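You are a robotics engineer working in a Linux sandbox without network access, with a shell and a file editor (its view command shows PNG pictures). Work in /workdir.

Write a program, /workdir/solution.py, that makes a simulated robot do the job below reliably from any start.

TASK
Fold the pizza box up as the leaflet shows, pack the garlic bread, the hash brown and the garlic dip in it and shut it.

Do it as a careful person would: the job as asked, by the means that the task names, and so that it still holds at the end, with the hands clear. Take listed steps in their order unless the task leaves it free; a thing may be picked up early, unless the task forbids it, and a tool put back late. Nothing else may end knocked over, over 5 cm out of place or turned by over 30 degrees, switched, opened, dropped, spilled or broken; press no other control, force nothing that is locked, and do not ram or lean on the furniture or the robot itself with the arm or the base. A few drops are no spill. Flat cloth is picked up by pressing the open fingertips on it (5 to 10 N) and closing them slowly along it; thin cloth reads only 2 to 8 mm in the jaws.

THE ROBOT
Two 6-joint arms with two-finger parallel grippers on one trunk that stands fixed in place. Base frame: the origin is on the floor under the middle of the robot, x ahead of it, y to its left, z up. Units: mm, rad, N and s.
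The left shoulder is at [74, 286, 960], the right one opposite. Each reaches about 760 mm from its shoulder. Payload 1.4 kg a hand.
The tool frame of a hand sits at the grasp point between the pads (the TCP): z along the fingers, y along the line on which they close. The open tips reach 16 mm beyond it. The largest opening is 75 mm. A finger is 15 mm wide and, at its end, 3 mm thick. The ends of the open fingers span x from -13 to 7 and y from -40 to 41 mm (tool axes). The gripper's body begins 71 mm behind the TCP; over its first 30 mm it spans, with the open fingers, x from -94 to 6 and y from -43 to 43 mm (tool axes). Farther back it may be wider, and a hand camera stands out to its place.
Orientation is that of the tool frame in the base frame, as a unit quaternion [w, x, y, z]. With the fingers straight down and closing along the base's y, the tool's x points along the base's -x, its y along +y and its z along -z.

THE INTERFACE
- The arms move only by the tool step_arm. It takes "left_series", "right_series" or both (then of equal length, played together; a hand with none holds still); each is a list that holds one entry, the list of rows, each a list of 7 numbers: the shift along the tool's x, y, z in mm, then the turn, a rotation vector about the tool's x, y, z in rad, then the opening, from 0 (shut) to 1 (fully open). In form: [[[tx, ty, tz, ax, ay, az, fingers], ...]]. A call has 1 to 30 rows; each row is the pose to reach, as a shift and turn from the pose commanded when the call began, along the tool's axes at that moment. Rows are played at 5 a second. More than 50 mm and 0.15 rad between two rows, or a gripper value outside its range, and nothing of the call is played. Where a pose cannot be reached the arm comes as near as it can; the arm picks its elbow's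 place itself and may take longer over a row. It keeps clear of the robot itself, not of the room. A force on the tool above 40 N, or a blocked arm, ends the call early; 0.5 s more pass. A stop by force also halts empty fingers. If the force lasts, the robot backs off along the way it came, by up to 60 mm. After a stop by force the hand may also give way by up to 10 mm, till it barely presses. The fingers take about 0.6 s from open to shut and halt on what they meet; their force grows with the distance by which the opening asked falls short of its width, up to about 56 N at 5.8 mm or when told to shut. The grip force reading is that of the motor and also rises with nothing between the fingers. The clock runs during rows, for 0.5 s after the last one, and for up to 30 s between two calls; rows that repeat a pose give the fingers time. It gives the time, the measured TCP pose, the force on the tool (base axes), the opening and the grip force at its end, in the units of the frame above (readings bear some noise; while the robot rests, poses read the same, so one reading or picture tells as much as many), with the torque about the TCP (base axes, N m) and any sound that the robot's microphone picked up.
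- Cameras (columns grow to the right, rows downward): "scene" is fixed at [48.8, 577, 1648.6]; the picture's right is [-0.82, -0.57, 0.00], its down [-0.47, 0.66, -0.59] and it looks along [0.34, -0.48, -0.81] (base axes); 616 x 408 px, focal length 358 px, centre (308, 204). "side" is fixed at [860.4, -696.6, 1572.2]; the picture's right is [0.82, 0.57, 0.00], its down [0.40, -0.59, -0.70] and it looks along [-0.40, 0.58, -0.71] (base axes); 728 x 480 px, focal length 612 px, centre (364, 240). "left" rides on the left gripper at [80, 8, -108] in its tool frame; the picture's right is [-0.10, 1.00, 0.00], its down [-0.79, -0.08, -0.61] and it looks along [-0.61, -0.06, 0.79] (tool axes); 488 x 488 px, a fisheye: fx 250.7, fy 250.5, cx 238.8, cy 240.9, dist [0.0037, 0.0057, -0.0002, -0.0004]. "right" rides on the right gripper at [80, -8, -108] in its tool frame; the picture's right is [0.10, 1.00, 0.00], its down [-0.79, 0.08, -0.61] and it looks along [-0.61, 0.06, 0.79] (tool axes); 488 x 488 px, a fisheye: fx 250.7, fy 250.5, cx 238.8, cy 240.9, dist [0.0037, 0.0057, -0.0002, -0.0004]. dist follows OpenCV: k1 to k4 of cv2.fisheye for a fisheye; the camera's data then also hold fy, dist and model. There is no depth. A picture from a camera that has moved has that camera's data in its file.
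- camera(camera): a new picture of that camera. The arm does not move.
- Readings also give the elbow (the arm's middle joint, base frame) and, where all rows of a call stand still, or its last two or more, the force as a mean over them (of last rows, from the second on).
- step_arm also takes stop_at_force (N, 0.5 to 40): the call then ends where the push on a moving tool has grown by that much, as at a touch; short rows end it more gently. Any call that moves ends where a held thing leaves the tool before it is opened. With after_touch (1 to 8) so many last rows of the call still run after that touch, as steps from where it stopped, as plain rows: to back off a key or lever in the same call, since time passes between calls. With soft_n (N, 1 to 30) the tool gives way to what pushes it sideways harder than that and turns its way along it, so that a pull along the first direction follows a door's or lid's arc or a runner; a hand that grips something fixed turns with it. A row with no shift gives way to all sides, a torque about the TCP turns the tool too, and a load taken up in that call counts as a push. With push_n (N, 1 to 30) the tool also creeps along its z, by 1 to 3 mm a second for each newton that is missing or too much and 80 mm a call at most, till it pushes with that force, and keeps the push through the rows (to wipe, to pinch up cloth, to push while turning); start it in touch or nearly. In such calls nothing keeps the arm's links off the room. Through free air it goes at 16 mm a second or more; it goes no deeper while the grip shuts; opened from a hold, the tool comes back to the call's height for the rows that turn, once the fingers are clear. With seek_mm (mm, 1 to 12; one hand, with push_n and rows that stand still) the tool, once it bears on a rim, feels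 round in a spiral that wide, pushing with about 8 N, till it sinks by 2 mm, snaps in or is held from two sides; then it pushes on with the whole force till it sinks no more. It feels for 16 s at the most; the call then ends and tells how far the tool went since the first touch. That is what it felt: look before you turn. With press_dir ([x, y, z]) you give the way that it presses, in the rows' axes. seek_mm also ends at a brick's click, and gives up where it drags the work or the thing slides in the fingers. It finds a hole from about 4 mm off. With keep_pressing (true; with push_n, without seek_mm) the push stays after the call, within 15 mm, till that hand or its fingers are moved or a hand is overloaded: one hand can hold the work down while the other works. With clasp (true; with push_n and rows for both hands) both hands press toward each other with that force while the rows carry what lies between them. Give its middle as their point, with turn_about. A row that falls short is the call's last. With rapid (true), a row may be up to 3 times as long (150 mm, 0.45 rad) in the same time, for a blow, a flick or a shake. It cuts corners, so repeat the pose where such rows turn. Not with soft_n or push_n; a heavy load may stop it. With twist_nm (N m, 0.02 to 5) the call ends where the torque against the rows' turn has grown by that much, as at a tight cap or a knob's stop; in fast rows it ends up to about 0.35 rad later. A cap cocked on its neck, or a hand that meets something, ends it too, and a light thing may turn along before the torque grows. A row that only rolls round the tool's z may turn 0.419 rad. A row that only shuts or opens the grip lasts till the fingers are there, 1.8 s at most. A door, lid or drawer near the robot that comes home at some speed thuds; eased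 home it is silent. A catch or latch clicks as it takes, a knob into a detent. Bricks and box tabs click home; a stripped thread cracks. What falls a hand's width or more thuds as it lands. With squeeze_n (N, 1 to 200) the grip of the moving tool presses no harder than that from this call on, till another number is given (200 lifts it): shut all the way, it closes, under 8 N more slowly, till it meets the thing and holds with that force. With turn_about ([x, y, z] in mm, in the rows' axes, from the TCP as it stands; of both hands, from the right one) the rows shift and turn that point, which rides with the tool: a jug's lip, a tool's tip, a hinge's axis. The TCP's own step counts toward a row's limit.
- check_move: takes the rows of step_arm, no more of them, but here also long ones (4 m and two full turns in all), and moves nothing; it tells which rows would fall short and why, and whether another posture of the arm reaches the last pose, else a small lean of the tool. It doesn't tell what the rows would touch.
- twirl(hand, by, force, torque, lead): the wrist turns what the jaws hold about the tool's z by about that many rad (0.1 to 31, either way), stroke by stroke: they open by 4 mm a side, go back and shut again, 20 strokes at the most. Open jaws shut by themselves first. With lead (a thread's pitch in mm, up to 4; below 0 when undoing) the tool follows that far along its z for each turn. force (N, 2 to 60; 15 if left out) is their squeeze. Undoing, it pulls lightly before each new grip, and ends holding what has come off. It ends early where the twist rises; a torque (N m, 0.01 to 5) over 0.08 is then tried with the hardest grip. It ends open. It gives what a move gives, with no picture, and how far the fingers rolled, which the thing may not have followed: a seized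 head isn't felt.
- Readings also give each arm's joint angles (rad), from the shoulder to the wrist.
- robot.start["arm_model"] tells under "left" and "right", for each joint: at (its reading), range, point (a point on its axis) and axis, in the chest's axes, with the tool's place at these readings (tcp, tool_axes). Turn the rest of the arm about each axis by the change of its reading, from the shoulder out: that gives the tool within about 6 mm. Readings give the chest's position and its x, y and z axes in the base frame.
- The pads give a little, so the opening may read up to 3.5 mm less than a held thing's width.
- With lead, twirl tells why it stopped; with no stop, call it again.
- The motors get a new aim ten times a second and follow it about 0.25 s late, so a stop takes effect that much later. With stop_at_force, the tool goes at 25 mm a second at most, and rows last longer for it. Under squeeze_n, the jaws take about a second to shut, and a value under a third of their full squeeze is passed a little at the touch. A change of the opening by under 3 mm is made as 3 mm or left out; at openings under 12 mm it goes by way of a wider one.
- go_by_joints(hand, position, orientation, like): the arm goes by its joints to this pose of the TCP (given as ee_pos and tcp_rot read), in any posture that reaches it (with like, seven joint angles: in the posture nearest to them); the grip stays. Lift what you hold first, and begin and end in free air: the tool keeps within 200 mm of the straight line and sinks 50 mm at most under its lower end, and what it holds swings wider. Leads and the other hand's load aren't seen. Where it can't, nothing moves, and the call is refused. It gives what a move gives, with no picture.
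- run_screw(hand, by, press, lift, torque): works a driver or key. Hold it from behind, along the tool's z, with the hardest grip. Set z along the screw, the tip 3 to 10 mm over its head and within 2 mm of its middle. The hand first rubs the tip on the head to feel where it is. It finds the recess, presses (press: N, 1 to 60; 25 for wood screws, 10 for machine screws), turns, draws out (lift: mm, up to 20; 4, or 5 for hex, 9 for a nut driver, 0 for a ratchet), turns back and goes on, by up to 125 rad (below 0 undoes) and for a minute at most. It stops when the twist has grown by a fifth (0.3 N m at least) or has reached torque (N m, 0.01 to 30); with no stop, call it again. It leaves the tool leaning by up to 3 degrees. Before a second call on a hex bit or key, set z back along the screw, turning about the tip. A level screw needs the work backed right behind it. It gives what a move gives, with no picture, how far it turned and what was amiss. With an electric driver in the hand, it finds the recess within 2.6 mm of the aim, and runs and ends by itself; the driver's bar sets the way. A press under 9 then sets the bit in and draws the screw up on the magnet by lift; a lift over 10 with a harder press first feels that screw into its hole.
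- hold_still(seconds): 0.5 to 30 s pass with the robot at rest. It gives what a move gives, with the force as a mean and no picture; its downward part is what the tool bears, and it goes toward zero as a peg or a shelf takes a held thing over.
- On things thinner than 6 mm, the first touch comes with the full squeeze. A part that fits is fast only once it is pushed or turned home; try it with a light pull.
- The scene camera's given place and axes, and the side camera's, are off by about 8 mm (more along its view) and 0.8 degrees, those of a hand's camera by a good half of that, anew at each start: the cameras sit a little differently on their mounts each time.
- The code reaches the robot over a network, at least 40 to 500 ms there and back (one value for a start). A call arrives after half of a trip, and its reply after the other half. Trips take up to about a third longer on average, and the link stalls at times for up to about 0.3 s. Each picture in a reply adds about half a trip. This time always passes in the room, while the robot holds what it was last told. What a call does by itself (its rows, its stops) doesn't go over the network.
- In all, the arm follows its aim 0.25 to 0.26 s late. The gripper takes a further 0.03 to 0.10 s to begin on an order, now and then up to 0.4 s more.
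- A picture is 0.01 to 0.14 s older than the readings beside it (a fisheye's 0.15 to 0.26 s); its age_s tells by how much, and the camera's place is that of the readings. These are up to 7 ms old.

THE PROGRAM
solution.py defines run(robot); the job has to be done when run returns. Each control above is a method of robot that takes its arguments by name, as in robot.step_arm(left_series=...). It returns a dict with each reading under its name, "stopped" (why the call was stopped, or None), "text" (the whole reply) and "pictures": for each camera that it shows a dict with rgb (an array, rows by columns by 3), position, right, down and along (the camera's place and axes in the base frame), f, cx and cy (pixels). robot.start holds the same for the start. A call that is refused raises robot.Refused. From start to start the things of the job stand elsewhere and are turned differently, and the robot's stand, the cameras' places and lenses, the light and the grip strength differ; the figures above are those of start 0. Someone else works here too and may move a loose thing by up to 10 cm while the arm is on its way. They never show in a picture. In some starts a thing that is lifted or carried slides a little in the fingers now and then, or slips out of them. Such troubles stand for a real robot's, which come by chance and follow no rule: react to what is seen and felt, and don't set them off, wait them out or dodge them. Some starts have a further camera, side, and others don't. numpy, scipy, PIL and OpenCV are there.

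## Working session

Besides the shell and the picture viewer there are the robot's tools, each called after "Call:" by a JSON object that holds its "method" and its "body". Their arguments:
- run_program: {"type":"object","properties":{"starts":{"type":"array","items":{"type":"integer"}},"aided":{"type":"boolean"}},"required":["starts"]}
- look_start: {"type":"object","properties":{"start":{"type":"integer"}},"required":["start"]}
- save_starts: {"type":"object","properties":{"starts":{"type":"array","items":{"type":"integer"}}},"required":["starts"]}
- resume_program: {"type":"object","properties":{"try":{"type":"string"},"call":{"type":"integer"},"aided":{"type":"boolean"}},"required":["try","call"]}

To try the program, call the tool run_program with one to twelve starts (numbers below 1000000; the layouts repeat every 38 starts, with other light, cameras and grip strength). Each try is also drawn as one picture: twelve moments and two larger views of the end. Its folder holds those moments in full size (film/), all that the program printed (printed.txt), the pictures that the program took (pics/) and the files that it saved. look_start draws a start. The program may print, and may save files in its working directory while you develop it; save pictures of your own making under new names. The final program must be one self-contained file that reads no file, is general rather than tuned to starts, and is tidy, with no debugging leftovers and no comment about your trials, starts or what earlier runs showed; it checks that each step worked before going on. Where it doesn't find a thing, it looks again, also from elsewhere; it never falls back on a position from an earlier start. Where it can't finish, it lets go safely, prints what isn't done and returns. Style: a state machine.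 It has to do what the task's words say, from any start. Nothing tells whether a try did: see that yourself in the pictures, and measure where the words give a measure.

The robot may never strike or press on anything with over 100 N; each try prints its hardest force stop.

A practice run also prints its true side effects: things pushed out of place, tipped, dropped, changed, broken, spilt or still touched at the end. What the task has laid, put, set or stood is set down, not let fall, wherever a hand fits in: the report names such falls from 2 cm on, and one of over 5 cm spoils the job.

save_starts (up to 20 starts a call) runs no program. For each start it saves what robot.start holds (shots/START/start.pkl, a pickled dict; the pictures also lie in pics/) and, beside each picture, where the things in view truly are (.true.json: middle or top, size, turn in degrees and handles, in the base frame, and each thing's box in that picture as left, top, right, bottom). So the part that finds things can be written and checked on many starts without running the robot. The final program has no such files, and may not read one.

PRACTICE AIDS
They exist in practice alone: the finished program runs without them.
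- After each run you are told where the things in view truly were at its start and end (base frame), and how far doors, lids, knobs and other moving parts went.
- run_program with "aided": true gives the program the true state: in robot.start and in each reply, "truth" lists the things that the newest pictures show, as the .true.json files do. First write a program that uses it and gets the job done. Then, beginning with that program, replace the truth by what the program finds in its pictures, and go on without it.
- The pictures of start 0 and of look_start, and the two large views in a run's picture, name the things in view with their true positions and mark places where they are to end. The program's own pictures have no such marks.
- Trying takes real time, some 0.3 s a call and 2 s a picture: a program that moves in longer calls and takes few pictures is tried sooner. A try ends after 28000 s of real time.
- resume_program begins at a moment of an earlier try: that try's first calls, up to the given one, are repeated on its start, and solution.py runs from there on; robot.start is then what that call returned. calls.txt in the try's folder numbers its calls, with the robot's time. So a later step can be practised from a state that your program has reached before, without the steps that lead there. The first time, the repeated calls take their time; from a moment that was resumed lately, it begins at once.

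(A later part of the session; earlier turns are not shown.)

```bash
cd /workdir && cat src/c_*.py src/d_*.py
```

```text
# --------------------------------------------------------------------------
# Pictures
# --------------------------------------------------------------------------

class Picture:
    """A picture with its lens; `eye` is the camera's pose (x right, y down, z along)."""

    def __init__(self, data, camera=None, angles=None):
        self.camera, self.angles = camera, angles
        self.rgb = np.asarray(data['rgb'], np.float32)
        axes = np.column_stack([data['right'], data['down'], data['along']])
        self.eye = pose(data['position'], Rotation.from_matrix(axes).as_matrix())
        self.focal = np.array([data['f'], data.get('fy', data['f'])])
        self.centre = np.array([data['cx'], data['cy']])
        self.dist = data['dist'] if data.get('model') == 'fisheye' else None
        smooth = gaussian_filter(self.rgb, (0.6, 0.6, 0))
        red, blue = smooth[..., 0], smooth[..., 2]
        self.warmth = (red - blue) / (red + blue + 25)
        self.grey = smooth.mean(2) + 12
        self.light = np.log(self.grey)
        self.usable = np.zeros(self.light.shape, np.uint8)
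        self.usable[4:-4, 4:-4] = 1
        if self.dist is not None:
            rows, columns = np.indices(self.usable.shape)
            self.usable[np.hypot(columns - self.centre[0], rows - self.centre[1]) > 1.06 * self.focal[0]] = 0

    def project(self, points):
        """Pixels of points given in the camera's frame."""
        side, depth = points[..., :2], points[..., 2:]
        if self.dist is None:
            return self.centre + self.focal * side / np.maximum(depth, 1e-3)
        radius = np.linalg.norm(side, axis=-1, keepdims=True) + 1e-9
        angle = np.minimum(np.arctan2(radius, depth), 1.7)
        bent = angle * (1 + sum(k * angle ** (2 * i + 2) for i, k in enumerate(self.dist)))
        return self.centre + self.focal * side * bent / radius

    def rays(self, pixels):
        """Unit directions, in the camera's frame, of pixels."""
        side = (np.asarray(pixels, float) - self.centre) / self.focal
        bent = np.linalg.norm(side, axis=-1, keepdims=True) + 1e-9
        if self.dist is None:
            angle = np.arctan(bent)
        else:
            angle = bent
            for _ in range(5):
                angle = bent / (1 + sum(k * angle ** (2 * i + 2) for i, k in enumerate(self.dist)))
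        return np.concatenate([side / bent * np.sin(angle), np.cos(angle)], -1)

    @staticmethod
    def read(layer, pixels, order=1):
        return map_coordinates(layer, [pixels[..., 1], pixels[..., 0]], order=order, mode='nearest')

    def sees(self, pixels):
        return self.read(self.usable, pixels, 0) > 0

    def hide(self, hulls):
        """Marks convex bodies, given in the camera's frame, as covering the picture."""
        cover = np.zeros_like(self.usable)
        for hull in hulls:
            share = np.linspace(0, 1, 5)[:, None, None, None]
            lines = self.project(hull[:, None] * share + hull[None] * (1 - share)).reshape(-1, 2)
            cv2.fillConvexPoly(cover, cv2.convexHull(np.clip(lines, -2000, 2000).astype(np.int32)), 1)
        self.usable[cv2.dilate(cover, np.ones((11, 11), np.uint8)) > 0] = 0


OUTLINE, OVERLAP, SCORE = 0, 1, 2
LINE_WEIGHTS = np.array([1.0, 0.5, 0.4])


def mark_places(folds, chosen, faces):
    """Where the marks lie on these faces of the folded box, and their panels' axes.  Creases are mitred."""
    panels = MARK_PANEL[chosen]
    frames = np.array(list(panel_poses(folds).values()))[panels]
    mitres = np.tan(np.radians([min(folds.get(name, 0), 130) for name in PANELS]) / 2)[panels] * MARK_FACE[chosen]
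    places = MARK_PLACE[chosen] + CARD / 2 * (faces[:, None] * Z - mitres[:, None] * MARK_OUT[chosen])
    return np.einsum('nij,nj->ni', frames[:, :3, :3], places) + frames[:, :3, 3], frames[:, :3, :3]


class Lines:
    """The box's lines as a picture should show them, from the camera pose `eye` in the box's frame.

    An OUTLINE has card on its inner side only, an OVERLAP on both, a SCORE is an unfolded crease.
    """

    def __init__(self, picture, eye, folds):
        poses, every, source = panel_poses(folds), np.arange(len(MARK_PANEL)), eye[:3, 3]
        middle, axes = mark_places(folds, every, 0 * every)
        along, out = (np.einsum('nij,nj->ni', axes, way) for way in (MARK_ALONG, MARK_OUT))
        sight, up, cut = unit(middle - source), axes[:, :, 2], MARK_FACE == 0
        aside = unit(np.cross(along, sight))
        aside *= np.sign((aside * out).sum(1))[:, None]
        faces = np.where(cut, np.sign((up * aside).sum(1)), MARK_FACE)
        places = mark_places(folds, every, faces)[0]
        hits = first_hits(poses, source, places + 0.4 * np.where(cut[:, None], aside, unit(places - middle)))
        hits[MARK_PANEL[cut], every[cut]] = np.inf
        inner, outer, far = (np.isfinite(first_hits(poses, source, places + k * aside).min(0)) for k in (-2, 2, 5))
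        aside[outer & ~inner] *= -1
        flat = ~cut & (np.array([abs(folds.get(name, 0)) for name in PANELS])[MARK_PANEL] < 20)
        kinds = np.where(inner != outer, OUTLINE, np.where(flat, SCORE, OVERLAP))
        into = inverse(eye)
        pixels = picture.project(apply(into, places))
        tangents = picture.project(apply(into, places + along)) - pixels
        normals = unit(tangents)[:, ::-1] * [1, -1]
        normals *= np.sign((normals * (picture.project(apply(into, places + aside)) - pixels)).sum(1))[:, None]
        keep = ((hits.min(0) > 1) & picture.sees(pixels) & (np.linalg.norm(tangents, axis=1) > 0.15) & (outer == far)
                & (inner | outer | cut) & ((kinds != SCORE) | (np.abs((up * sight).sum(1)) > 0.25)))
        self.chosen, self.faces, self.kinds = every[keep], faces[keep], kinds[keep]
        self.pixels, self.normals = pixels[keep], normals[keep]

    def evidence(self, picture, reach):
        """How much each line shows (0 to 1) when moved along its normal, and those shifts in pixels."""
        shifts = np.arange(-reach - 3, reach + 3.01, 0.5)
        tangents = self.normals[:, ::-1] * [1, -1]
        grid = (self.pixels[:, None, None] + shifts[None, :, None, None] * self.normals[:, None, None]
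                + np.array([-2., 0, 2])[None, None, :, None] * tangents[:, None, None])
        warmth, grey = (picture.read(layer, grid).mean(2) for layer in (picture.warmth, picture.grey))
        level = uniform_filter1d(grey, 21, axis=1)[:, 6:-6]
        step = np.abs(grey[:, 4:-8] - grey[:, 8:-4]) / level / 0.10
        tint = np.maximum(warmth[:, 4:-8] - warmth[:, 8:-4], 0) / 0.07
        outline = np.hypot(tint, 0.5 * step) * np.interp(warmth[:, :-12] - warmth[:, 12:], [0, 0.08], [0.15, 1])
        score = (np.minimum(grey[:, :-12], grey[:, 12:]) - grey[:, 6:-6]) / level / 0.04
        by_card, beyond = (side > picture.card_warmth - 0.1 for side in (warmth[:, :-12], warmth[:, 12:]))
        kinds = self.kinds[:, None]
        value = by_card * np.where(kinds == OUTLINE, outline, np.where(kinds == OVERLAP, step, score) * beyond)
        value = np.maximum(value, 0) * picture.sees(grid[:, 6:-6, 1])
        return value / (1 + value), shifts[6:-6]

    def match(self, picture, reach):
        """How far along its normal each line is found, and its weight (0 if it is not)."""
        value, shifts = self.evidence(picture, reach)
        best = (value * (1 - 0.35 * (shifts / reach) ** 2)).argmax(1).clip(1, len(shifts) - 2)
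        rows = np.arange(len(best))
        sharp = value / (1 - value)
        before, peak, after = (sharp[rows, best + k] for k in (-1, 0, 1))
        fine = 0.25 * (after - before) / np.maximum(2 * peak - before - after, 1e-6)
        found = (peak > 0.45) & (peak >= np.maximum(before, after))
        return shifts[best] + fine.clip(-0.5, 0.5), found * LINE_WEIGHTS[self.kinds]


def card_warmth(picture, eye, folds):
    """The card's colour in this picture, from where the box should lie."""
    poses = panel_poses(folds)
    spots = np.vstack([apply(poses[name], np.c_[0.8 * panel.hull + 0.2 * panel.middle, np.zeros(len(panel.hull))])
                       for name, panel in PANELS.items()] +
                      [[(u, v, CARD) for u in range(-80, 81, 20) for v in range(-80, 81, 20)]])
    pixels = picture.project(apply(inverse(eye), spots))
    pixels = pixels[picture.sees(pixels)]
    return np.percentile(picture.read(picture.warmth, pixels), 70) if len(pixels) else 0.2


def shifted(eye, change, pivot):
    """The pose moved by three shifts (mm) and three turns (degrees) round the pivot."""
    return pose(change[:3]) @ about(pivot, rotation(np.radians(change[3:6]))) @ eye


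def shift_between(eye, moved, pivot):
    move = moved @ inverse(eye)
    return np.r_[apply(move, pivot) - pivot, np.degrees(rotation_vector(move[:3, :3]))]


class Fit:
    """The camera's pose in the box's frame, and the folds, fitted to a picture.

    `spread` is the covariance of the guess, as `shifted` round the camera counts it; `doubts` are those
    of the folds.  Which lines show depends on the folds, so the fit is begun from several guesses.
    """

    ATTEMPTS = 5

    def __init__(self, picture, eye, spread, folds, doubts):
        self.picture, self.guess, self.given = picture, eye, folds
        self.prior = block_diag(spread, np.diag([doubts[name] ** 2 for name in folds]))
        self.root, self.chance = np.linalg.cholesky(self.prior), np.random.default_rng(0)
        self.change, self.covariance = np.zeros(len(self.prior)), self.prior
        self.score, self.shown, self.found = -np.inf, np.zeros(len(PANELS)), np.zeros(len(PANELS))
        for attempt in range(self.ATTEMPTS):
            self.settle(self.root @ self.chance.normal(size=len(self.root)) if attempt % 2 else self.change)
        self.eye, self.folds = self.state(self.change)
        self.doubts = dict(zip(folds, np.sqrt(np.diag(self.covariance))[6:]))
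        self.count, self.share = self.found.sum(), self.found.sum() / max(self.shown.sum(), 1)

    def state(self, change):
        folds = {name: angle + delta for (name, angle), delta in zip(self.given.items(), change[6:])}
        return shifted(self.guess, change, self.guess[:3, 3]), folds

    def offsets(self, lines, change):
        eye, folds = self.state(change)
        places = mark_places(folds, lines.chosen, lines.faces)[0]
        return ((self.picture.project(apply(inverse(eye), places)) - lines.pixels) * lines.normals).sum(1)

    def settle(self, change):
        """Fits from this change on, and keeps the result if it is the best so far."""
        for reach in (None, 4, 2.5, 2):
            lines = Lines(self.picture, *self.state(change))
            if len(lines.pixels) < 8:
                return
            slopes = np.array([self.offsets(lines, change + 0.01 * e) / 0.01 for e in np.eye(len(change))]).T
            if reach is None:
                change = self.search(lines, slopes, change)
            else:
                change, covariance, agreement = self.refine(lines, slopes, change, reach)
        weights = LINE_WEIGHTS[lines.kinds]
        score = (agreement - 0.3) @ weights - 0.7 * np.square(np.linalg.solve(self.root, change)).sum()
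        if score > self.score:
            self.score, self.change, self.covariance = score, change, covariance
            self.shown, self.found = (np.bincount(MARK_PANEL[lines.chosen], part, len(PANELS))
                                      for part in (weights, weights * agreement))

    def search(self, lines, slopes, change):
        """Tries many changes, ever closer round those that lay most lines on the picture's."""
        origin, slopes = slopes @ change, slopes @ self.root
        reach = int(np.clip(np.percentile(3 * np.linalg.norm(slopes, axis=1) + np.abs(origin), 85), 5, 60))
        value, shifts = lines.evidence(self.picture, reach)
        value = np.maximum(value - 0.15, 0) * LINE_WEIGHTS[lines.kinds][:, None]
        value[:, [0, -1]] = 0
        tries = self.chance.normal(size=(3000, len(change))) * 1.2
        for blur in reach / np.array([7, 9, 12, 16, 24, 40, 60]):
            wide = gaussian_filter(maximum_filter1d(value, 1 + 2 * round(blur), axis=1), (0, blur + 1))
            index = np.rint((tries @ slopes.T - origin - shifts[0]) * 2).astype(int).clip(0, len(shifts) - 1)
            total = wide[np.arange(len(wide)), index].sum(1) - 0.15 * (tries ** 2).sum(1)
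            best = tries[np.argsort(-total)[:50]]
            mixed = best[self.chance.integers(50, size=(3, 1200))]
            tries = np.vstack([best, mixed[0] + self.chance.uniform(0.1, 0.7, (1200, 1)) * (mixed[1] - mixed[2])])
        return self.root @ best[0]

    def refine(self, lines, slopes, change, reach):
        """Robust least squares: the new change, its covariance, and how well each line agrees (0 to 1)."""
        found, weight = lines.match(self.picture, reach)
        stiffness, step = np.linalg.inv(self.prior), np.zeros(len(change))
        for width in (reach, reach / 2, reach / 3, reach / 4, reach / 4):
            trust = weight / (1 + ((slopes @ step - found) / max(width, 0.8)) ** 2) ** 2
            information = slopes.T @ (slopes * trust[:, None]) + stiffness
            step = np.linalg.solve(information, slopes.T @ (trust * found) - stiffness @ change)
        return change + step, np.linalg.inv(information), (weight > 0) / (1 + (slopes @ step - found) ** 4)


# --------------------------------------------------------------------------
# The arms
# --------------------------------------------------------------------------

JOINTS = [0, 1, 3, 4, 5, 6]
OPEN = 75.0
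TIP = np.array([2.0, 0, 16.0])
JAW = 0.97                                                        # the opening read, for each mm between the pads
WIDEST = OPEN / JAW
MOTOR_STIFFNESS = np.array([230, 330, 450, 12, 12, 11.0])        # N m a rad, seen in the readings
GEAR_GIVE = np.radians([0.04, 0.04, 0.02, 0.53, 0.7, 0.5])        # rad a N m, not seen in them


class Chain:
    """An arm's six joints: a swivel, three pitch joints, and two that cross in the wrist."""

    def __init__(self, model, chest):
        self.home = np.array(model['at'])[JOINTS]
        self.limits = np.array(model['range'])[JOINTS]
        self.points = np.array(model['point'])[JOINTS] + chest
        self.axes = unit(np.array(model['axis'])[JOINTS])
        self.tool = pose(np.array(model['tcp']) + chest,
                         Rotation.from_matrix(np.array(model['tool_axes']).T).as_matrix())
        wrist = self.points[5] + self.axes[5] * (self.axes[5] @ (self.points[4] - self.points[5]))
        self.wrist = apply(inverse(self.tool), wrist)
        self.shoulder = np.linalg.norm((self.points[1] - self.points[0])[:2]), self.points[1, 2]
        self.links = np.linalg.norm(np.diff([*self.points[1:4], wrist], axis=0), axis=1)
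        angles = self.shape(self.tool[None])[0][0]
        self.signs = np.sign([self.shape(self.forward(self.home + 0.05 * e)[None])[0][0][k] - angles[k]
                              for k, e in enumerate(np.eye(6))])
        self.zero = self.home - self.signs * angles

    def unfold(self, angles):
        """The tool's pose, and each joint's point and axis."""
        link, points, axes = np.eye(4), [], []
        for point, axis, change in zip(self.points, self.axes, angles - self.home):
            points.append(apply(link, point))
            axes.append(link[:3, :3] @ axis)
            link = link @ about(point, rotation(axis * change))
        return link @ self.tool, np.array(points), np.array(axes)

    def forward(self, angles):
        return self.unfold(angles)[0]

    def shape(self, tools):
        """For many tool poses: the joints' plain angles, and shoulder, elbow, neck and wrist."""
        wrist = tools[:, :3, :3] @ self.wrist + tools[:, :3, 3]
        foot = self.points[0] * [1, 1, 0]
        out = unit((wrist - foot) * [1, 1, 0])
        side = np.cross(Z, out)
        along, camera = tools[:, :3, 2], tools[:, :3, 0]
        pitch = np.arctan2((along * out).sum(1), -along[:, 2])
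        yaw = np.arcsin((along * side).sum(1).clip(-1, 1))
        ahead = np.cos(pitch)[:, None] * out + np.sin(pitch)[:, None] * Z
        roll = np.arctan2((np.cross(ahead, along) * camera).sum(1), -(ahead * camera).sum(1))
        neck = wrist + self.links[2] * np.cross(ahead, side)
        shoulder = foot + self.shoulder[0] * out + self.shoulder[1] * Z
        reach, rise = ((neck - shoulder) * out).sum(1), neck[:, 2] - shoulder[:, 2]
        upper, fore = self.links[:2]
        bend = np.arccos(((reach ** 2 + rise ** 2 - upper ** 2 - fore ** 2) / (2 * upper * fore)).clip(-1, 1))
        lift = np.arctan2(rise, reach) + np.arctan2(fore * np.sin(bend), upper + fore * np.cos(bend))
        elbow = shoulder + upper * (np.cos(lift)[:, None] * out + np.sin(lift)[:, None] * Z)
        angles = np.column_stack([np.arctan2(out[:, 1], out[:, 0]), lift, bend, pitch - lift + bend, yaw, roll])
        return angles, np.stack([shoulder, elbow, neck, wrist], 1)

    def solve(self, tools):
        """The joint angles for many tool poses."""
        return self.zero + self.signs * self.shape(np.asarray(tools))[0]

    def sweep(self, start, goal):
        """The tool's pose at each share of a way on which all joints turn evenly."""
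        a, b = self.solve([start, goal])
        return lambda share: self.forward(a + share * (b - a))

    def slack(self, angles):
        """How far (rad) the joints stay from their limits and the elbow from being straight."""
        return np.minimum(angles - self.limits[:, 0] - [0, 0, 0.3, 0, 0.3, 0],
                          self.limits[:, 1] - angles - [0, 0, 0.22, 0, 0.3, 0]).min()

    def torques(self, angles, load):
        """On each joint (N m): from the arm's weight, and from a load (force, moment round the TCP)."""
        tool, points, axes = self.unfold(angles)
        middles = [(points[1] + points[2]) / 2, (points[2] + points[3]) / 2, (points[3] + points[4]) / 2,
                   points[5], apply(tool, [-42, 0, -95])]
        weights = np.triu(np.ones((6, 5)), -1) * [12.8, 9.8, 4.4, 3.9, 6.9]
        levers = (weights[..., None] * (np.array(middles)[None] - points[:, None])).sum(1)
        return ((np.cross(levers, -Z) * axes).sum(1) / 1000,
                ((np.cross(tool[:3, 3] - points, load[:3]) / 1000 + load[3:]) * axes).sum(1))


FINGER_PROFILE = [(16, -8, 2.0), (0, -23, 4.6), (-11, -30, 6.5), (-30, -46, 14.5), (-50, -80, 23), (-66, -92, 25)]


def finger_offset(width):
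    return width / JAW / 2


def hand_hulls(width):
    """Convex pieces of a hand in its tool frame: two fingers, the rail, the motor, the camera's rod."""
    hulls = []
    for sign in (-1, 1):
        finger = np.array([(x, sign * (finger_offset(width) + y), z) for z, back, thick in FINGER_PROFILE
                           for x in (6.0, back) for y in (0, thick)])
        hulls += [finger[:12], finger[8:]]
    for xs, ys, zs in (((-94, 8), (-46, 46), (-92, -62)), ((-76, -12), (-32, 32), (-165, -92)),
                       ((-12, 98), (-18, 18), (-124, -92))):
        hulls.append(np.array([(x, y, z) for x in xs for y in ys for z in zs], float))
    return hulls


def finger_outline():
    """Points on the open fingers' outline as their camera sees it: place, direction, outside, weight."""
    marks = []
    edges = [((6, 1.76, 16), (6, 6.5, -11), Y, 8, 1), ((6, 6.5, -11), (6, 22.6, -50), Y, 10, 1),
             ((6, 0, 16), (6, 1.76, 16), Z, 1, 4),
             ((-10.1, 0, 16), (-23.2, 0, 0), -Y, 6, 1), ((-23.2, 0, 0), (-42.2, 0, -30), -Y, 8, 1)]
    for flip in ([1, -1, 1], [1, 1, 1]):
        for a, b, outside, count, weight in edges:
            a, b = (np.array([a, b]) + finger_offset(OPEN) * Y) * flip
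            marks += [(a + (b - a) * (k + 1) / (count + 1), unit(b - a), outside * flip, weight)
                      for k in range(count)]
    return [np.array(column) for column in zip(*marks)]


def remounted(mount, change):
    return mount @ pose(change[:3], rotation(np.radians(change[3:])))


def fit_mount(picture, mount):
    """How a hand's camera sits off its given place, from the open fingers: change, covariance, or None."""
    places, along, outside, weights = finger_outline()
    spread = np.array([5, 5, 5, 0.3, 0.3, 0.3])

    def pixels(change, points=places):
        return picture.project(apply(inverse(remounted(mount, change)), points))

    change = np.zeros(6)
    normals = unit(pixels(change, places + along) - pixels(change))[:, ::-1] * [1, -1]
    normals *= np.sign((normals * (pixels(change, places + outside) - pixels(change))).sum(1))[:, None]
    rise = np.dstack(np.gradient(gaussian_filter(picture.light, 1.0))[::-1])
    tries = np.mgrid[-15:16, -15:16, -18:19:3].reshape(3, -1).T
    spots = np.rint(picture.project(apply(inverse(mount), places) - tries[:, None])).astype(int)
    change[:3] = tries[((rise[spots[..., 1], spots[..., 0]] * normals).sum(2).clip(0, 0.15) @ weights).argmax()]
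    grey = gaussian_filter(picture.rgb.mean(2), 0.6)
    for reach in (3, 2, 1.5):
        shifts = np.arange(-reach - 1, reach + 1.01, 0.25)
        values = picture.read(grey, pixels(change)[:, None] + shifts[:, None] * normals[:, None])
        steps = values[:, 8:] - values[:, :-8]
        peaks = np.maximum(steps - 0.6 * steps.max(1, keepdims=True), 0) + 1e-9
        found = pixels(change) + (peaks @ shifts[4:-4] / peaks.sum(1))[:, None] * normals
        trust = np.sqrt(weights) * (steps.max(1) > 8) / 0.4
        fit = least_squares(lambda x: np.r_[((pixels(x) - found) * normals).sum(1) * trust, x / spread],
                            change, loss='soft_l1')
        change = fit.x
    if np.mean((np.abs(fit.fun[:-6]) < 2) & (trust > 0)) < 0.75:
        return None
    return change, np.linalg.inv(fit.jac.T @ fit.jac) + np.diag([0.4, 0.1, 1.0, 0, 0, 0])
```

```bash
cd /workdir && cat src/e_*.py src/f_*.py src/g_*.py src/h_*.py
```

```text
# --------------------------------------------------------------------------
# What is known: the box's place and folds, and the errors of arms and cameras
# --------------------------------------------------------------------------

TABLE = 740.0
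NO_LOAD = np.zeros(6)


def at(x=0.0, y=0.0, yaw=0.0, tilt=0.0, roll=0.0, rise=0.0):
    """A place of the box, in mm and degrees.  With a tilt, it stands on its front edge."""
    return np.array([x, y, yaw, tilt, roll, rise], float)


def placed(place):
    x, y, yaw, tilt, roll, rise = place
    return pose([x, y, TABLE + rise + (CARD / 2 - FRONT_V) * sind(tilt)], turn(Z, yaw) @ turn(X, tilt) @ turn(Y, roll))


def place_of(box):
    """The inverse of `placed`, with the yaw between -270 and 90."""
    yaw, tilt, roll = Rotation.from_matrix(box[:3, :3]).as_euler('ZXY', degrees=True)
    place = at(*box[:2, 3], (yaw + 270) % 360 - 270, tilt, roll)
    return place + at(rise=box[2, 3] - placed(place)[2, 3])


class Belief:
    """A Kalman filter.  The table's top is the reference; all else is measured against the box on it."""

    ARM = [8, 8, 8, 1, 1, 1.5, 1, 1, 2.5, 2.5, 2.5]        # the foot's shift and tilt, the joints' offsets
    MOUNT = [5, 5, 5, 0.3, 0.3, 0.3]
    FIXED = [10, 10, 14, 0.8, 0.8, 0.8]
    SPREADS = {'box': [0] * 6, 'left arm': ARM, 'right arm': ARM, 'left': MOUNT, 'right': MOUNT,
               'scene': FIXED, 'side': FIXED}
    NOISE = np.diag(np.square([0.6, 0.6, 0.6, 0.12, 0.12, 0.12]))

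    def __init__(self, chains):
        self.chains = chains
        ends = np.cumsum([len(spread) for spread in self.SPREADS.values()])
        self.parts = {name: slice(end - len(spread), end) for (name, spread), end in zip(self.SPREADS.items(), ends)}
        self.state = np.zeros(ends[-1])
        self.covariance = np.diag(np.concatenate(list(self.SPREADS.values())) ** 2)
        self.folds = dict.fromkeys(list(PANELS)[1:], 0.0)
        self.doubts = dict.fromkeys(self.folds, 0.2)

    def part(self, name, state=None):
        return (self.state if state is None else state)[self.parts[name]]

    def reset(self, name, values, covariance):
        part = self.parts[name]
        self.state[part] = values
        self.covariance[part, :] = self.covariance[:, part] = 0
        self.covariance[part, part] = covariance

    def loosen(self, name, spread):
        part = self.parts[name]
        self.covariance[part, part] += np.diag(np.square(spread, dtype=float))

    def expect_box(self, place, spread=8.0):
        lifted = np.any(place[3:])
        self.reset('box', place, np.diag(np.square([spread, spread, spread / 4, *[2.0 * lifted] * 3])))

    def expect_folds(self, folds, doubt=5.0):
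        self.folds = {**self.folds, **folds}
        self.doubts.update(dict.fromkeys(folds, doubt))

    def place(self):
        return self.part('box').copy()

    def box(self, state=None):
        return placed(self.part('box', state))

    def foot(self, hand, state=None):
        errors = self.part(hand + ' arm', state)
        return shifted(np.eye(4), np.r_[errors[:5], 0], self.chains[hand].points[0])

    def joint_errors(self, hand, angles, load, state=None):
        sag = GEAR_GIVE * sum(self.chains[hand].torques(angles, load))
        return np.radians(self.part(hand + ' arm', state)[5:]) + sag

    def truly(self, hand, angles, load=NO_LOAD, state=None):
        """The pose that takes what is read at these joint angles to where it truly is."""
        chain = self.chains[hand]
        bent = chain.forward(angles + self.joint_errors(hand, angles, load, state))
        return self.foot(hand, state) @ bent @ inverse(chain.forward(angles))

    def order(self, hand, tool, push=NO_LOAD):
        """The pose to command, so that the tool is truly at `tool` while it exerts the load `push`."""
        chain = self.chains[hand]
        angles = chain.solve([inverse(self.foot(hand)) @ tool])[0]
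        give = chain.torques(angles, push)[1] / MOTOR_STIFFNESS
        return chain.forward(angles - self.joint_errors(hand, angles, -push) + give)

    def slack(self, hand, tool):
        chain = self.chains[hand]
        return chain.slack(chain.solve([inverse(self.foot(hand)) @ tool])[0] - np.radians(self.part(hand + ' arm')[5:]))

    def camera(self, picture, state=None):
        """Where the camera truly was."""
        eye = remounted(picture.eye, self.part(picture.camera, state))
        if picture.camera in HANDS:
            eye = self.truly(picture.camera, picture.angles, state=state) @ eye
        return eye

    def slopes(self, measure, names):
        now = measure(self.state)
        slopes = np.zeros((len(now), len(self.state)))
        for name in names:
            for k in range(self.parts[name].start, self.parts[name].stop):
                slopes[:, k] = (measure(self.state + 0.01 * np.eye(len(self.state))[k]) - now) / 0.01
        return slopes

    def fit(self, picture, folds):
        """Fits the box to a picture, beginning at these folds; `accept` then takes the result over."""
        def eye(state=None):
            return inverse(self.box(state)) @ self.camera(picture, state)

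        guess = eye()
        slopes = self.slopes(lambda state: shift_between(guess, eye(state), guess[:3, 3]),
                             ['box', picture.camera] + [picture.camera + ' arm'] * (picture.camera in HANDS))
        spread = slopes @ self.covariance @ slopes.T + self.NOISE
        picture.card_warmth = card_warmth(picture, guess, folds)
        fit = Fit(picture, guess, spread, folds, self.doubts)
        gain = self.covariance @ slopes.T @ np.linalg.inv(spread)
        fit.outcome = (self.state + gain @ fit.change[:6],
                       self.covariance - gain @ (spread - fit.covariance[:6, :6]) @ gain.T)
        return fit

    def accept(self, fit):
        self.state, covariance = fit.outcome
        self.covariance = (covariance + covariance.T) / 2
        self.folds = fit.folds
        self.doubts = {name: max(doubt, np.clip(abs(self.folds[name]) / 4, 0.2, 2.0))
                       for name, doubt in fit.doubts.items()}

    def supposing(self, place):
        """A copy that takes the box to be elsewhere."""
        other = copy.deepcopy(self)
        other.expect_box(place)
        return other


# --------------------------------------------------------------------------
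# Moving the arms
# --------------------------------------------------------------------------

class Failed(Exception):
    """A step did not work."""


def at_tip(point, axes, tip=TIP):
    """The tool pose with these axes whose fingertip is at the point."""
    return pose(np.asarray(point, float) - axes @ tip, axes)


class Stop:
    """A true tool pose on a hand's way.

    The joints are soft, so the command leads by as much as makes the point `tip` exert the force `push`.
    The way there takes `rows` rows or more, of `pace` mm at most; it is straight, or a `swing` of the joints.
    """

    def __init__(self, tool, opening=None, push=(0, 0, 0), tip=TIP, rows=1, pace=46, swing=False):
        self.tool, self.opening, self.push, self.tip = tool, opening, np.asarray(push, float), tip
        self.rows, self.pace, self.swing = rows, pace, swing


def read_pose(reply, hand):
    w, x, y, z = reply[hand + '_tcp_rot']
    return pose(reply[hand + '_ee_pos'], Rotation.from_quat([x, y, z, w]).as_matrix())


class Body:
    """The robot, moved in true places by way of the belief."""

    def __init__(self, robot):
        self.robot, self.reply = robot, robot.start
        start = robot.start
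        self.chains = {hand: Chain(start['arm_model'][hand], np.array(start['chest position'])) for hand in HANDS}
        self.belief = Belief(self.chains)
        self.commands = {hand: read_pose(start, hand) for hand in HANDS}
        self.openings = {hand: start[hand + '_gripper_width'] for hand in HANDS}
        self.barred = {hand: [] for hand in HANDS}        # poses that an arm has refused to reach
        self.clicks = 0

    def angles(self, hand):
        return np.array(self.reply[hand + '_joint angles'])[JOINTS]

    def width(self, hand):
        return self.reply[hand + '_gripper_width']

    def load(self, hand):
        return np.r_[self.reply[hand + '_force'], self.reply[hand + '_moment']]

    def tool(self, hand):
        return self.belief.truly(hand, self.angles(hand), self.load(hand)) @ read_pose(self.reply, hand)

    def note(self, reply):
        self.reply = reply
        self.clicks += reply['text'].count('click')

    def wait(self, seconds):
        self.note(self.robot.hold_still(seconds=seconds))

    def play(self, hand, commands, openings, gripping=True, **options):
        """Sends commanded poses, one a row.  Unless `gripping`, it is no fault if the jaws lose touch."""
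        while commands:
            steps = [inverse(self.commands[hand]) @ command for command in commands[:30]]
            rows = [[*step[:3, 3].tolist(), *rotation_vector(step[:3, :3]).tolist(), float(np.clip(width / OPEN, 0, 1))]
                    for step, width in zip(steps, openings)]
            self.note(self.robot.step_arm(**{hand + '_series': [rows]}, **options))
            short = [line for line in self.reply['text'].split('\n') if 'out of reach' in line]
            trouble = self.reply['stopped'] or ''.join(short)
            row = re.search(r'row (\d+)', trouble)
            done = int(row.group(1)) if row else len(rows)
            reached, self.openings[hand] = commands[done - 1], openings[done - 1]
            self.commands[hand] = read_pose(self.reply, hand) if trouble else reached
            commands, openings = commands[done:], openings[done:]
            if short:
                self.barred[hand].append(reached)
            if trouble and (gripping or 'held thing left' not in trouble):
                raise Failed(f'the {hand} arm stopped: {trouble}')
            if trouble:
                commands = [blend(self.commands[hand], reached, share) for share in shares(3)] + commands
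                openings = [self.openings[hand]] * 3 + openings

    def trace(self, hand, stops, **options):
        """Goes from one Stop to the next."""
        chain, commands, openings = self.chains[hand], [self.commands[hand]], [self.openings[hand]]
        for stop in stops:
            load = np.r_[stop.push, np.cross(stop.tool[:3, :3] @ stop.tip, stop.push) / 1000]
            start, goal = commands[-1], self.belief.order(hand, stop.tool, load)
            way = chain.sweep(start, goal) if stop.swing else lambda share: blend(start, goal, share)
            fine = [way(share) for share in np.linspace(0, 1, 7)]
            longest = (np.array([gap(a, b) for a, b in zip(fine, fine[1:])]) / [stop.pace, 0.135]).max()
            count = max(stop.rows, math.ceil(6 * longest))
            commands += [way(share) for share in shares(count)]
            openings += [openings[-1] if stop.opening is None else stop.opening] * count
        self.play(hand, commands[1:], openings[1:], **options)

    def expect_width(self, hand, low, high, what):
        if not low < self.width(hand) < high:
            raise Failed(f'the {hand} hand does not hold the {what} (opening {self.width(hand):.0f} mm)')


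# --------------------------------------------------------------------------
# Room for the hands and the box.  Whatever stands above the table is a cloud of points.
# --------------------------------------------------------------------------

def post(x, y, radius, low, high):
    return np.array([(x + radius * cosd(a), y + radius * sind(a), z)
                     for a in range(0, 360, 30) for z in np.arange(low, high + 1, 20)])


SHELF_FRONT, SHELF_END, SHELF_LOW, SHELF_HIGH = 174, 425, 790, 862        # the beam that carries the arms
SHELF_LENGTH = np.linspace(-SHELF_END, SHELF_END, 71)
TRUNK = np.vstack([lattice([SHELF_FRONT], SHELF_LENGTH, np.linspace(SHELF_LOW, SHELF_HIGH, 3)),
                   lattice(np.arange(60, SHELF_FRONT, 20), SHELF_LENGTH[::2], [SHELF_HIGH]),
                   post(60, 300, 74, 860, 1000), post(60, -300, 74, 860, 1000), post(-40, 0, 45, 860, 1400)])

LEAFLET_FACE = turn(Y, 30)
LEAFLET = lattice([0], np.linspace(-225, 225, 24), np.linspace(0, 310, 17)) @ LEAFLET_FACE.T - 12 * X
BOARD_TOP = TABLE + 10
BOARD = lattice(np.linspace(-145, 145, 16), np.linspace(-108, 108, 12), [BOARD_TOP - TABLE])

Food = namedtuple('Food', 'length width height squareness hues saturation slot')
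FOODS = {'garlic bread': Food(104, 49, 21, 2.6, (70, 92), 0.36, (42, 5)),
         'hash brown': Food(76, 48, 18, 4.5, (48, 71), 0.56, (-42, 42)),
         'garlic dip': Food(53, 53, 28, 2.0, (115, 175), 0.07, (-42, -40))}


def food_outline(food, grown=0.0):
    round_ = np.array([(cosd(a), sind(a)) for a in range(0, 360, 12)])
    half = np.array([food.length, food.width]) / 2 + grown
    return np.c_[half * round_ / np.linalg.norm(round_, food.squareness, axis=1, keepdims=True), np.zeros(len(round_))]


def food_cloud(food, where):
    rings = ((0, food.height / 3), (0, food.height), (-12, food.height))
    return apply(where, np.vstack([food_outline(food, grown) + height * Z for grown, height in rings]))


def panel_points(panel, spacing):
    ring = np.vstack([np.linspace(a, b, 1 + math.ceil(np.linalg.norm(b - a) / 6))[:-1]
                      for a, b in zip(panel.hull, np.roll(panel.hull, -1, 0))])
    low, high = panel.hull.min(0), panel.hull.max(0)
    inner = lattice(np.arange(low[0], high[0], spacing), np.arange(low[1], high[1], spacing), [0])[:, :2]
    inner = inner[(inner @ panel.normals.T < panel.offsets - 2).all(1)]
    return np.c_[np.vstack([ring, inner]), np.full(len(ring) + len(inner), CARD / 2)]


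PANEL_POINTS = {name: panel_points(panel, 16) for name, panel in PANELS.items()}


def box_cloud(box, folds, without=()):
    return np.vstack([box[:3, 3]] + [apply(box @ panel_pose(name, folds), points)
                                     for name, points in PANEL_POINTS.items() if name not in without])


class Room:
    """What stands round the box: the table's edge, the leaflet, the board, and the food on it."""

    def __init__(self):
        self.edge, self.leaflet, self.board, self.foods = SHELF_FRONT, None, None, {}
        self.update()

    def update(self):
        things = (self.leaflet, LEAFLET), (self.board, BOARD)
        self.fixed = np.vstack([TRUNK] + [apply(where, cloud) for where, cloud in things if where is not None])
        self.cloud = self.without(None)
        self.tree = cKDTree(self.cloud)

    def without(self, food):
        return np.vstack([self.fixed] + [food_cloud(FOODS[name], where)
                                         for name, where in self.foods.items() if name != food])

    def box_margin(self, box, folds, held):
        """How far the box stays from all else and, unless it is held, from toppling off the table."""
        cloud = box_cloud(box, folds)
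        free = self.tree.query(cloud[::2], distance_upper_bound=40)[0].min() - 14
        return free if held else min(free, cloud[:, 0].mean() - self.edge - 40)


FINGER_PLANES = [ConvexHull(hull).equations for hull in hand_hulls(0)[2:4]]
BODY_PLANES = [ConvexHull(hull).equations for hull in hand_hulls(0)[4:]]
BODY_CORNERS = np.vstack(hand_hulls(0)[4:])
WRIST_BLOCKS = np.array([[(-34, -34, -32), (96, 34, 52)], [(-42, -44, 30), (42, 44, 112)]], float)


def wrist_pose(chain, tool):
    _, _, neck, wrist = chain.shape(tool[None])[1][0]
    side, up = unit(np.cross(Z, wrist - chain.points[0])), unit(neck - wrist)
    return pose(wrist, np.column_stack([np.cross(side, up), side, up]))


def arm_hulls(chain, tool, width):
    """Convex pieces of a whole arm, in the base frame."""
    _, elbow, neck, _ = chain.shape(tool[None])[1][0]
    ball = 38 * np.vstack([np.eye(3), -np.eye(3)])
    return ([apply(tool, hull) for hull in hand_hulls(width)]
            + [apply(wrist_pose(chain, tool), lattice(*block.T)) for block in WRIST_BLOCKS]
            + [np.vstack([elbow + ball, neck + ball])])


def filled(hulls):
    """Points all through convex pieces."""
    return np.vstack([mix(a, b, share) for hull in hulls for a, b in itertools.combinations(hull, 2)
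                      for share in (0, 0.33, 0.67, 1)])


def clearance(chain, tool, width, cloud):
    """How far (mm, up to 40) a hand and its wrist stay from the cloud, and all but the fingers from the table."""
    wrist = wrist_pose(chain, tool)
    cloud = cloud[cloud[:, 2] > TABLE + CARD]
    points = apply(inverse(wrist), cloud)
    room = min(40.0, apply(tool, BODY_CORNERS)[:, 2].min() - TABLE - CARD, wrist[2, 3] - TABLE - 45,
               *(np.maximum(low - points, points - high).max(1).min() for low, high in WRIST_BLOCKS))
    points = apply(inverse(tool), cloud)
    points = points[(np.abs(points - [0, 0, -75]) < [140, 105, 132]).all(1)]
    if len(points):
        folded = np.c_[points[:, 0], np.abs(points[:, 1]) - finger_offset(width), points[:, 2]]
        for planes, spots in [(p, folded) for p in FINGER_PLANES] + [(p, points) for p in BODY_PLANES]:
            room = min(room, (spots @ planes[:, :3].T + planes[:, 3]).max(1).min())
    return room


# --------------------------------------------------------------------------
# Finding things.  A view is a picture with its camera's pose in the base frame.
# --------------------------------------------------------------------------

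def seen(view, layer, points):
    """A layer's values at points of the room, and whether the picture shows them."""
    picture, eye = view
    points = apply(inverse(eye), points)
    pixels = picture.project(points)
    return picture.read(layer, pixels), picture.sees(pixels) & (points[..., 2] > 0)


def coloured(picture, hues, least, most=np.inf):
    """1 where a picture has a hue (degrees) and a saturation within these bounds, -1 where it has not."""
    tint = -np.diff(np.log(gaussian_filter(picture.rgb, (0.6, 0.6, 0)) + 12), axis=2)
    greys = tint[(picture.grey > 60) & (np.linalg.norm(tint, axis=2) < 0.2)]
    tint -= np.median(greys, 0) if len(greys) else 0
    hue, saturation = np.degrees(np.arctan2(tint[..., 1], tint[..., 0])) % 360, np.linalg.norm(tint, axis=2)
    within = (hues[0] < hue) & (hue < hues[1]) & (least < saturation) & (saturation < most)
    return gaussian_filter(np.where(within, 1.0, -1.0), 0.7)


def brownness(picture):
    return coloured(picture, (35, 85), 0.14, 0.62)


def find_pattern(views, layers, inside, outside, middle, reach, step=(18, 18, 6)):
    """The (x, y, yaw) within `reach` of `middle` that lays the points `inside` on the layers, and not those `outside`.

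    Also gives how well they agree, from -1 to 1, in the view that shows them best.
    """
    points, step = np.vstack([inside, outside]), np.array(step, float)
    weights = np.r_[np.full(len(inside), 0.5 / len(inside)), np.full(len(outside), -0.5 / len(outside))]
    for _ in range(3):
        xs, ys, yaws = (m + s * np.arange(-(r // s), r // s + 1) for m, r, s in zip(middle, reach, step))
        shifts = lattice(xs, ys, [TABLE])
        scores = np.array([[np.prod(seen(view, layer, shifts[:, None] + points @ turn(Z, yaw).T), 0) @ weights
                            for view, layer in zip(views, layers)] for yaw in yaws])
        turned, moved = np.unravel_index(scores.sum(1).argmax(), (len(yaws), len(shifts)))
        middle, reach, step = [*shifts[moved, :2], yaws[turned]], np.minimum(1.4 * step, reach), step / 3
    return np.array(middle), scores[turned, :, moved].max()


def find_box(view, folds, middle, reach):
    """Looks for the box's silhouette."""
    eye = apply(inverse(placed(middle)), view[1][:3, 3])
    chosen = np.flatnonzero(MARK_FACE <= 0)[::3]
    rim, axes = mark_places(folds, chosen, 0 * chosen)
    aside = unit(np.cross(np.einsum('nij,nj->ni', axes, MARK_ALONG[chosen]), rim - eye))
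    points = np.vstack([rim + k * aside for k in (-14, 14)])
    on_card = np.isfinite(first_hits(panel_poses(folds), eye, points).min(0))
    place, score = find_pattern([view], [brownness(view[0])], points[on_card][::2], points[~on_card], middle, reach)
    return at(*place), score


def find_food(view, food, foot, middle, reach):
    """Looks for the outline of a food that stands at the height `foot`; gives its pose and the agreement."""
    layer = coloured(view[0], food.hues, food.saturation)
    level = (foot - TABLE + food.height * (0.6 if food.squareness > 4 else 1)) * Z
    inside, outside = (np.vstack([food_outline(food, grown)[k % 2::2] for k, grown in enumerate(rings)]) + level
                       for rings in ((-14, -7, -3), (2, 6, 12)))
    place, score = find_pattern([view], [layer], inside, outside, [*middle, 0],
                                (reach, reach, 90 * (food.length > food.width)), (12, 12, 18))
    return pose([*place[:2], foot], turn(Z, place[2])), score


DRAWINGS = [(a, h) for a in (-152, -54, 49, 153) for h in (134, 221)] + [(-100, 45), (102, 45)]


def find_leaflet(views):
    """Looks for the leaflet's drawings and the paper between them; gives the middle of its foot."""
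    brown = [(0, a + da, h + dh) for a, h in DRAWINGS for da, dh in ((-17, 0), (17, 0), (0, 7), (0, -9))]
    plain = ([(0, a, h) for a in (-200, -102, 0, 102, 200) for h in (100, 165, 180, 255)]
             + [(0, a, h) for a in (-180, -30, 0, 25, 185) for h in (15, 45, 75)]
             + [(0, a, h) for a in (-152, -52, 52, 152) for h in (93, 183, 270)])
    return find_pattern(views, [brownness(picture) for picture, _ in views],
                        brown @ LEAFLET_FACE.T, plain @ LEAFLET_FACE.T, (700, 150, 0), (220, 330, 36))


def find_table_edge(views, limit):
    """The x of the table's front edge: the farthest long line short of `limit` in the table's plane."""
    xs, ys = np.arange(130, 400, 2.0), np.arange(-280, 600, 8.0)
    points = lattice(xs, ys, [TABLE]).reshape(len(ys), len(xs), 3)
    strength = np.zeros(len(xs))
    for view in views:
        light, shown = seen(view, view[0].light, points)
        shown &= seen(view, brownness(view[0]), points)[0] < 0
        eye = view[1][:3, 3]
        for height in (SHELF_LOW, SHELF_HIGH):
            spots = points + (eye - points) * (height - TABLE) / (eye[2] - TABLE)
            shown &= (spots[..., 0] > SHELF_FRONT + 8) | (np.abs(spots[..., 1]) > SHELF_END + 15)
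        clear = maximum_filter1d(~shown, 11, 1, mode='constant', cval=1) == 0
        steps = (np.roll(light, -3, 1) - np.roll(light, 3, 1)) * clear * (xs < limit)
        strength += np.abs(np.median(steps.reshape(-1, 10, len(xs)), 1)).clip(0, 0.2).mean(0) / len(views)
    return xs[strength >= 0.7 * strength.max()].max() - 3 if strength.max() > 0.025 else SHELF_FRONT, strength.max()
```

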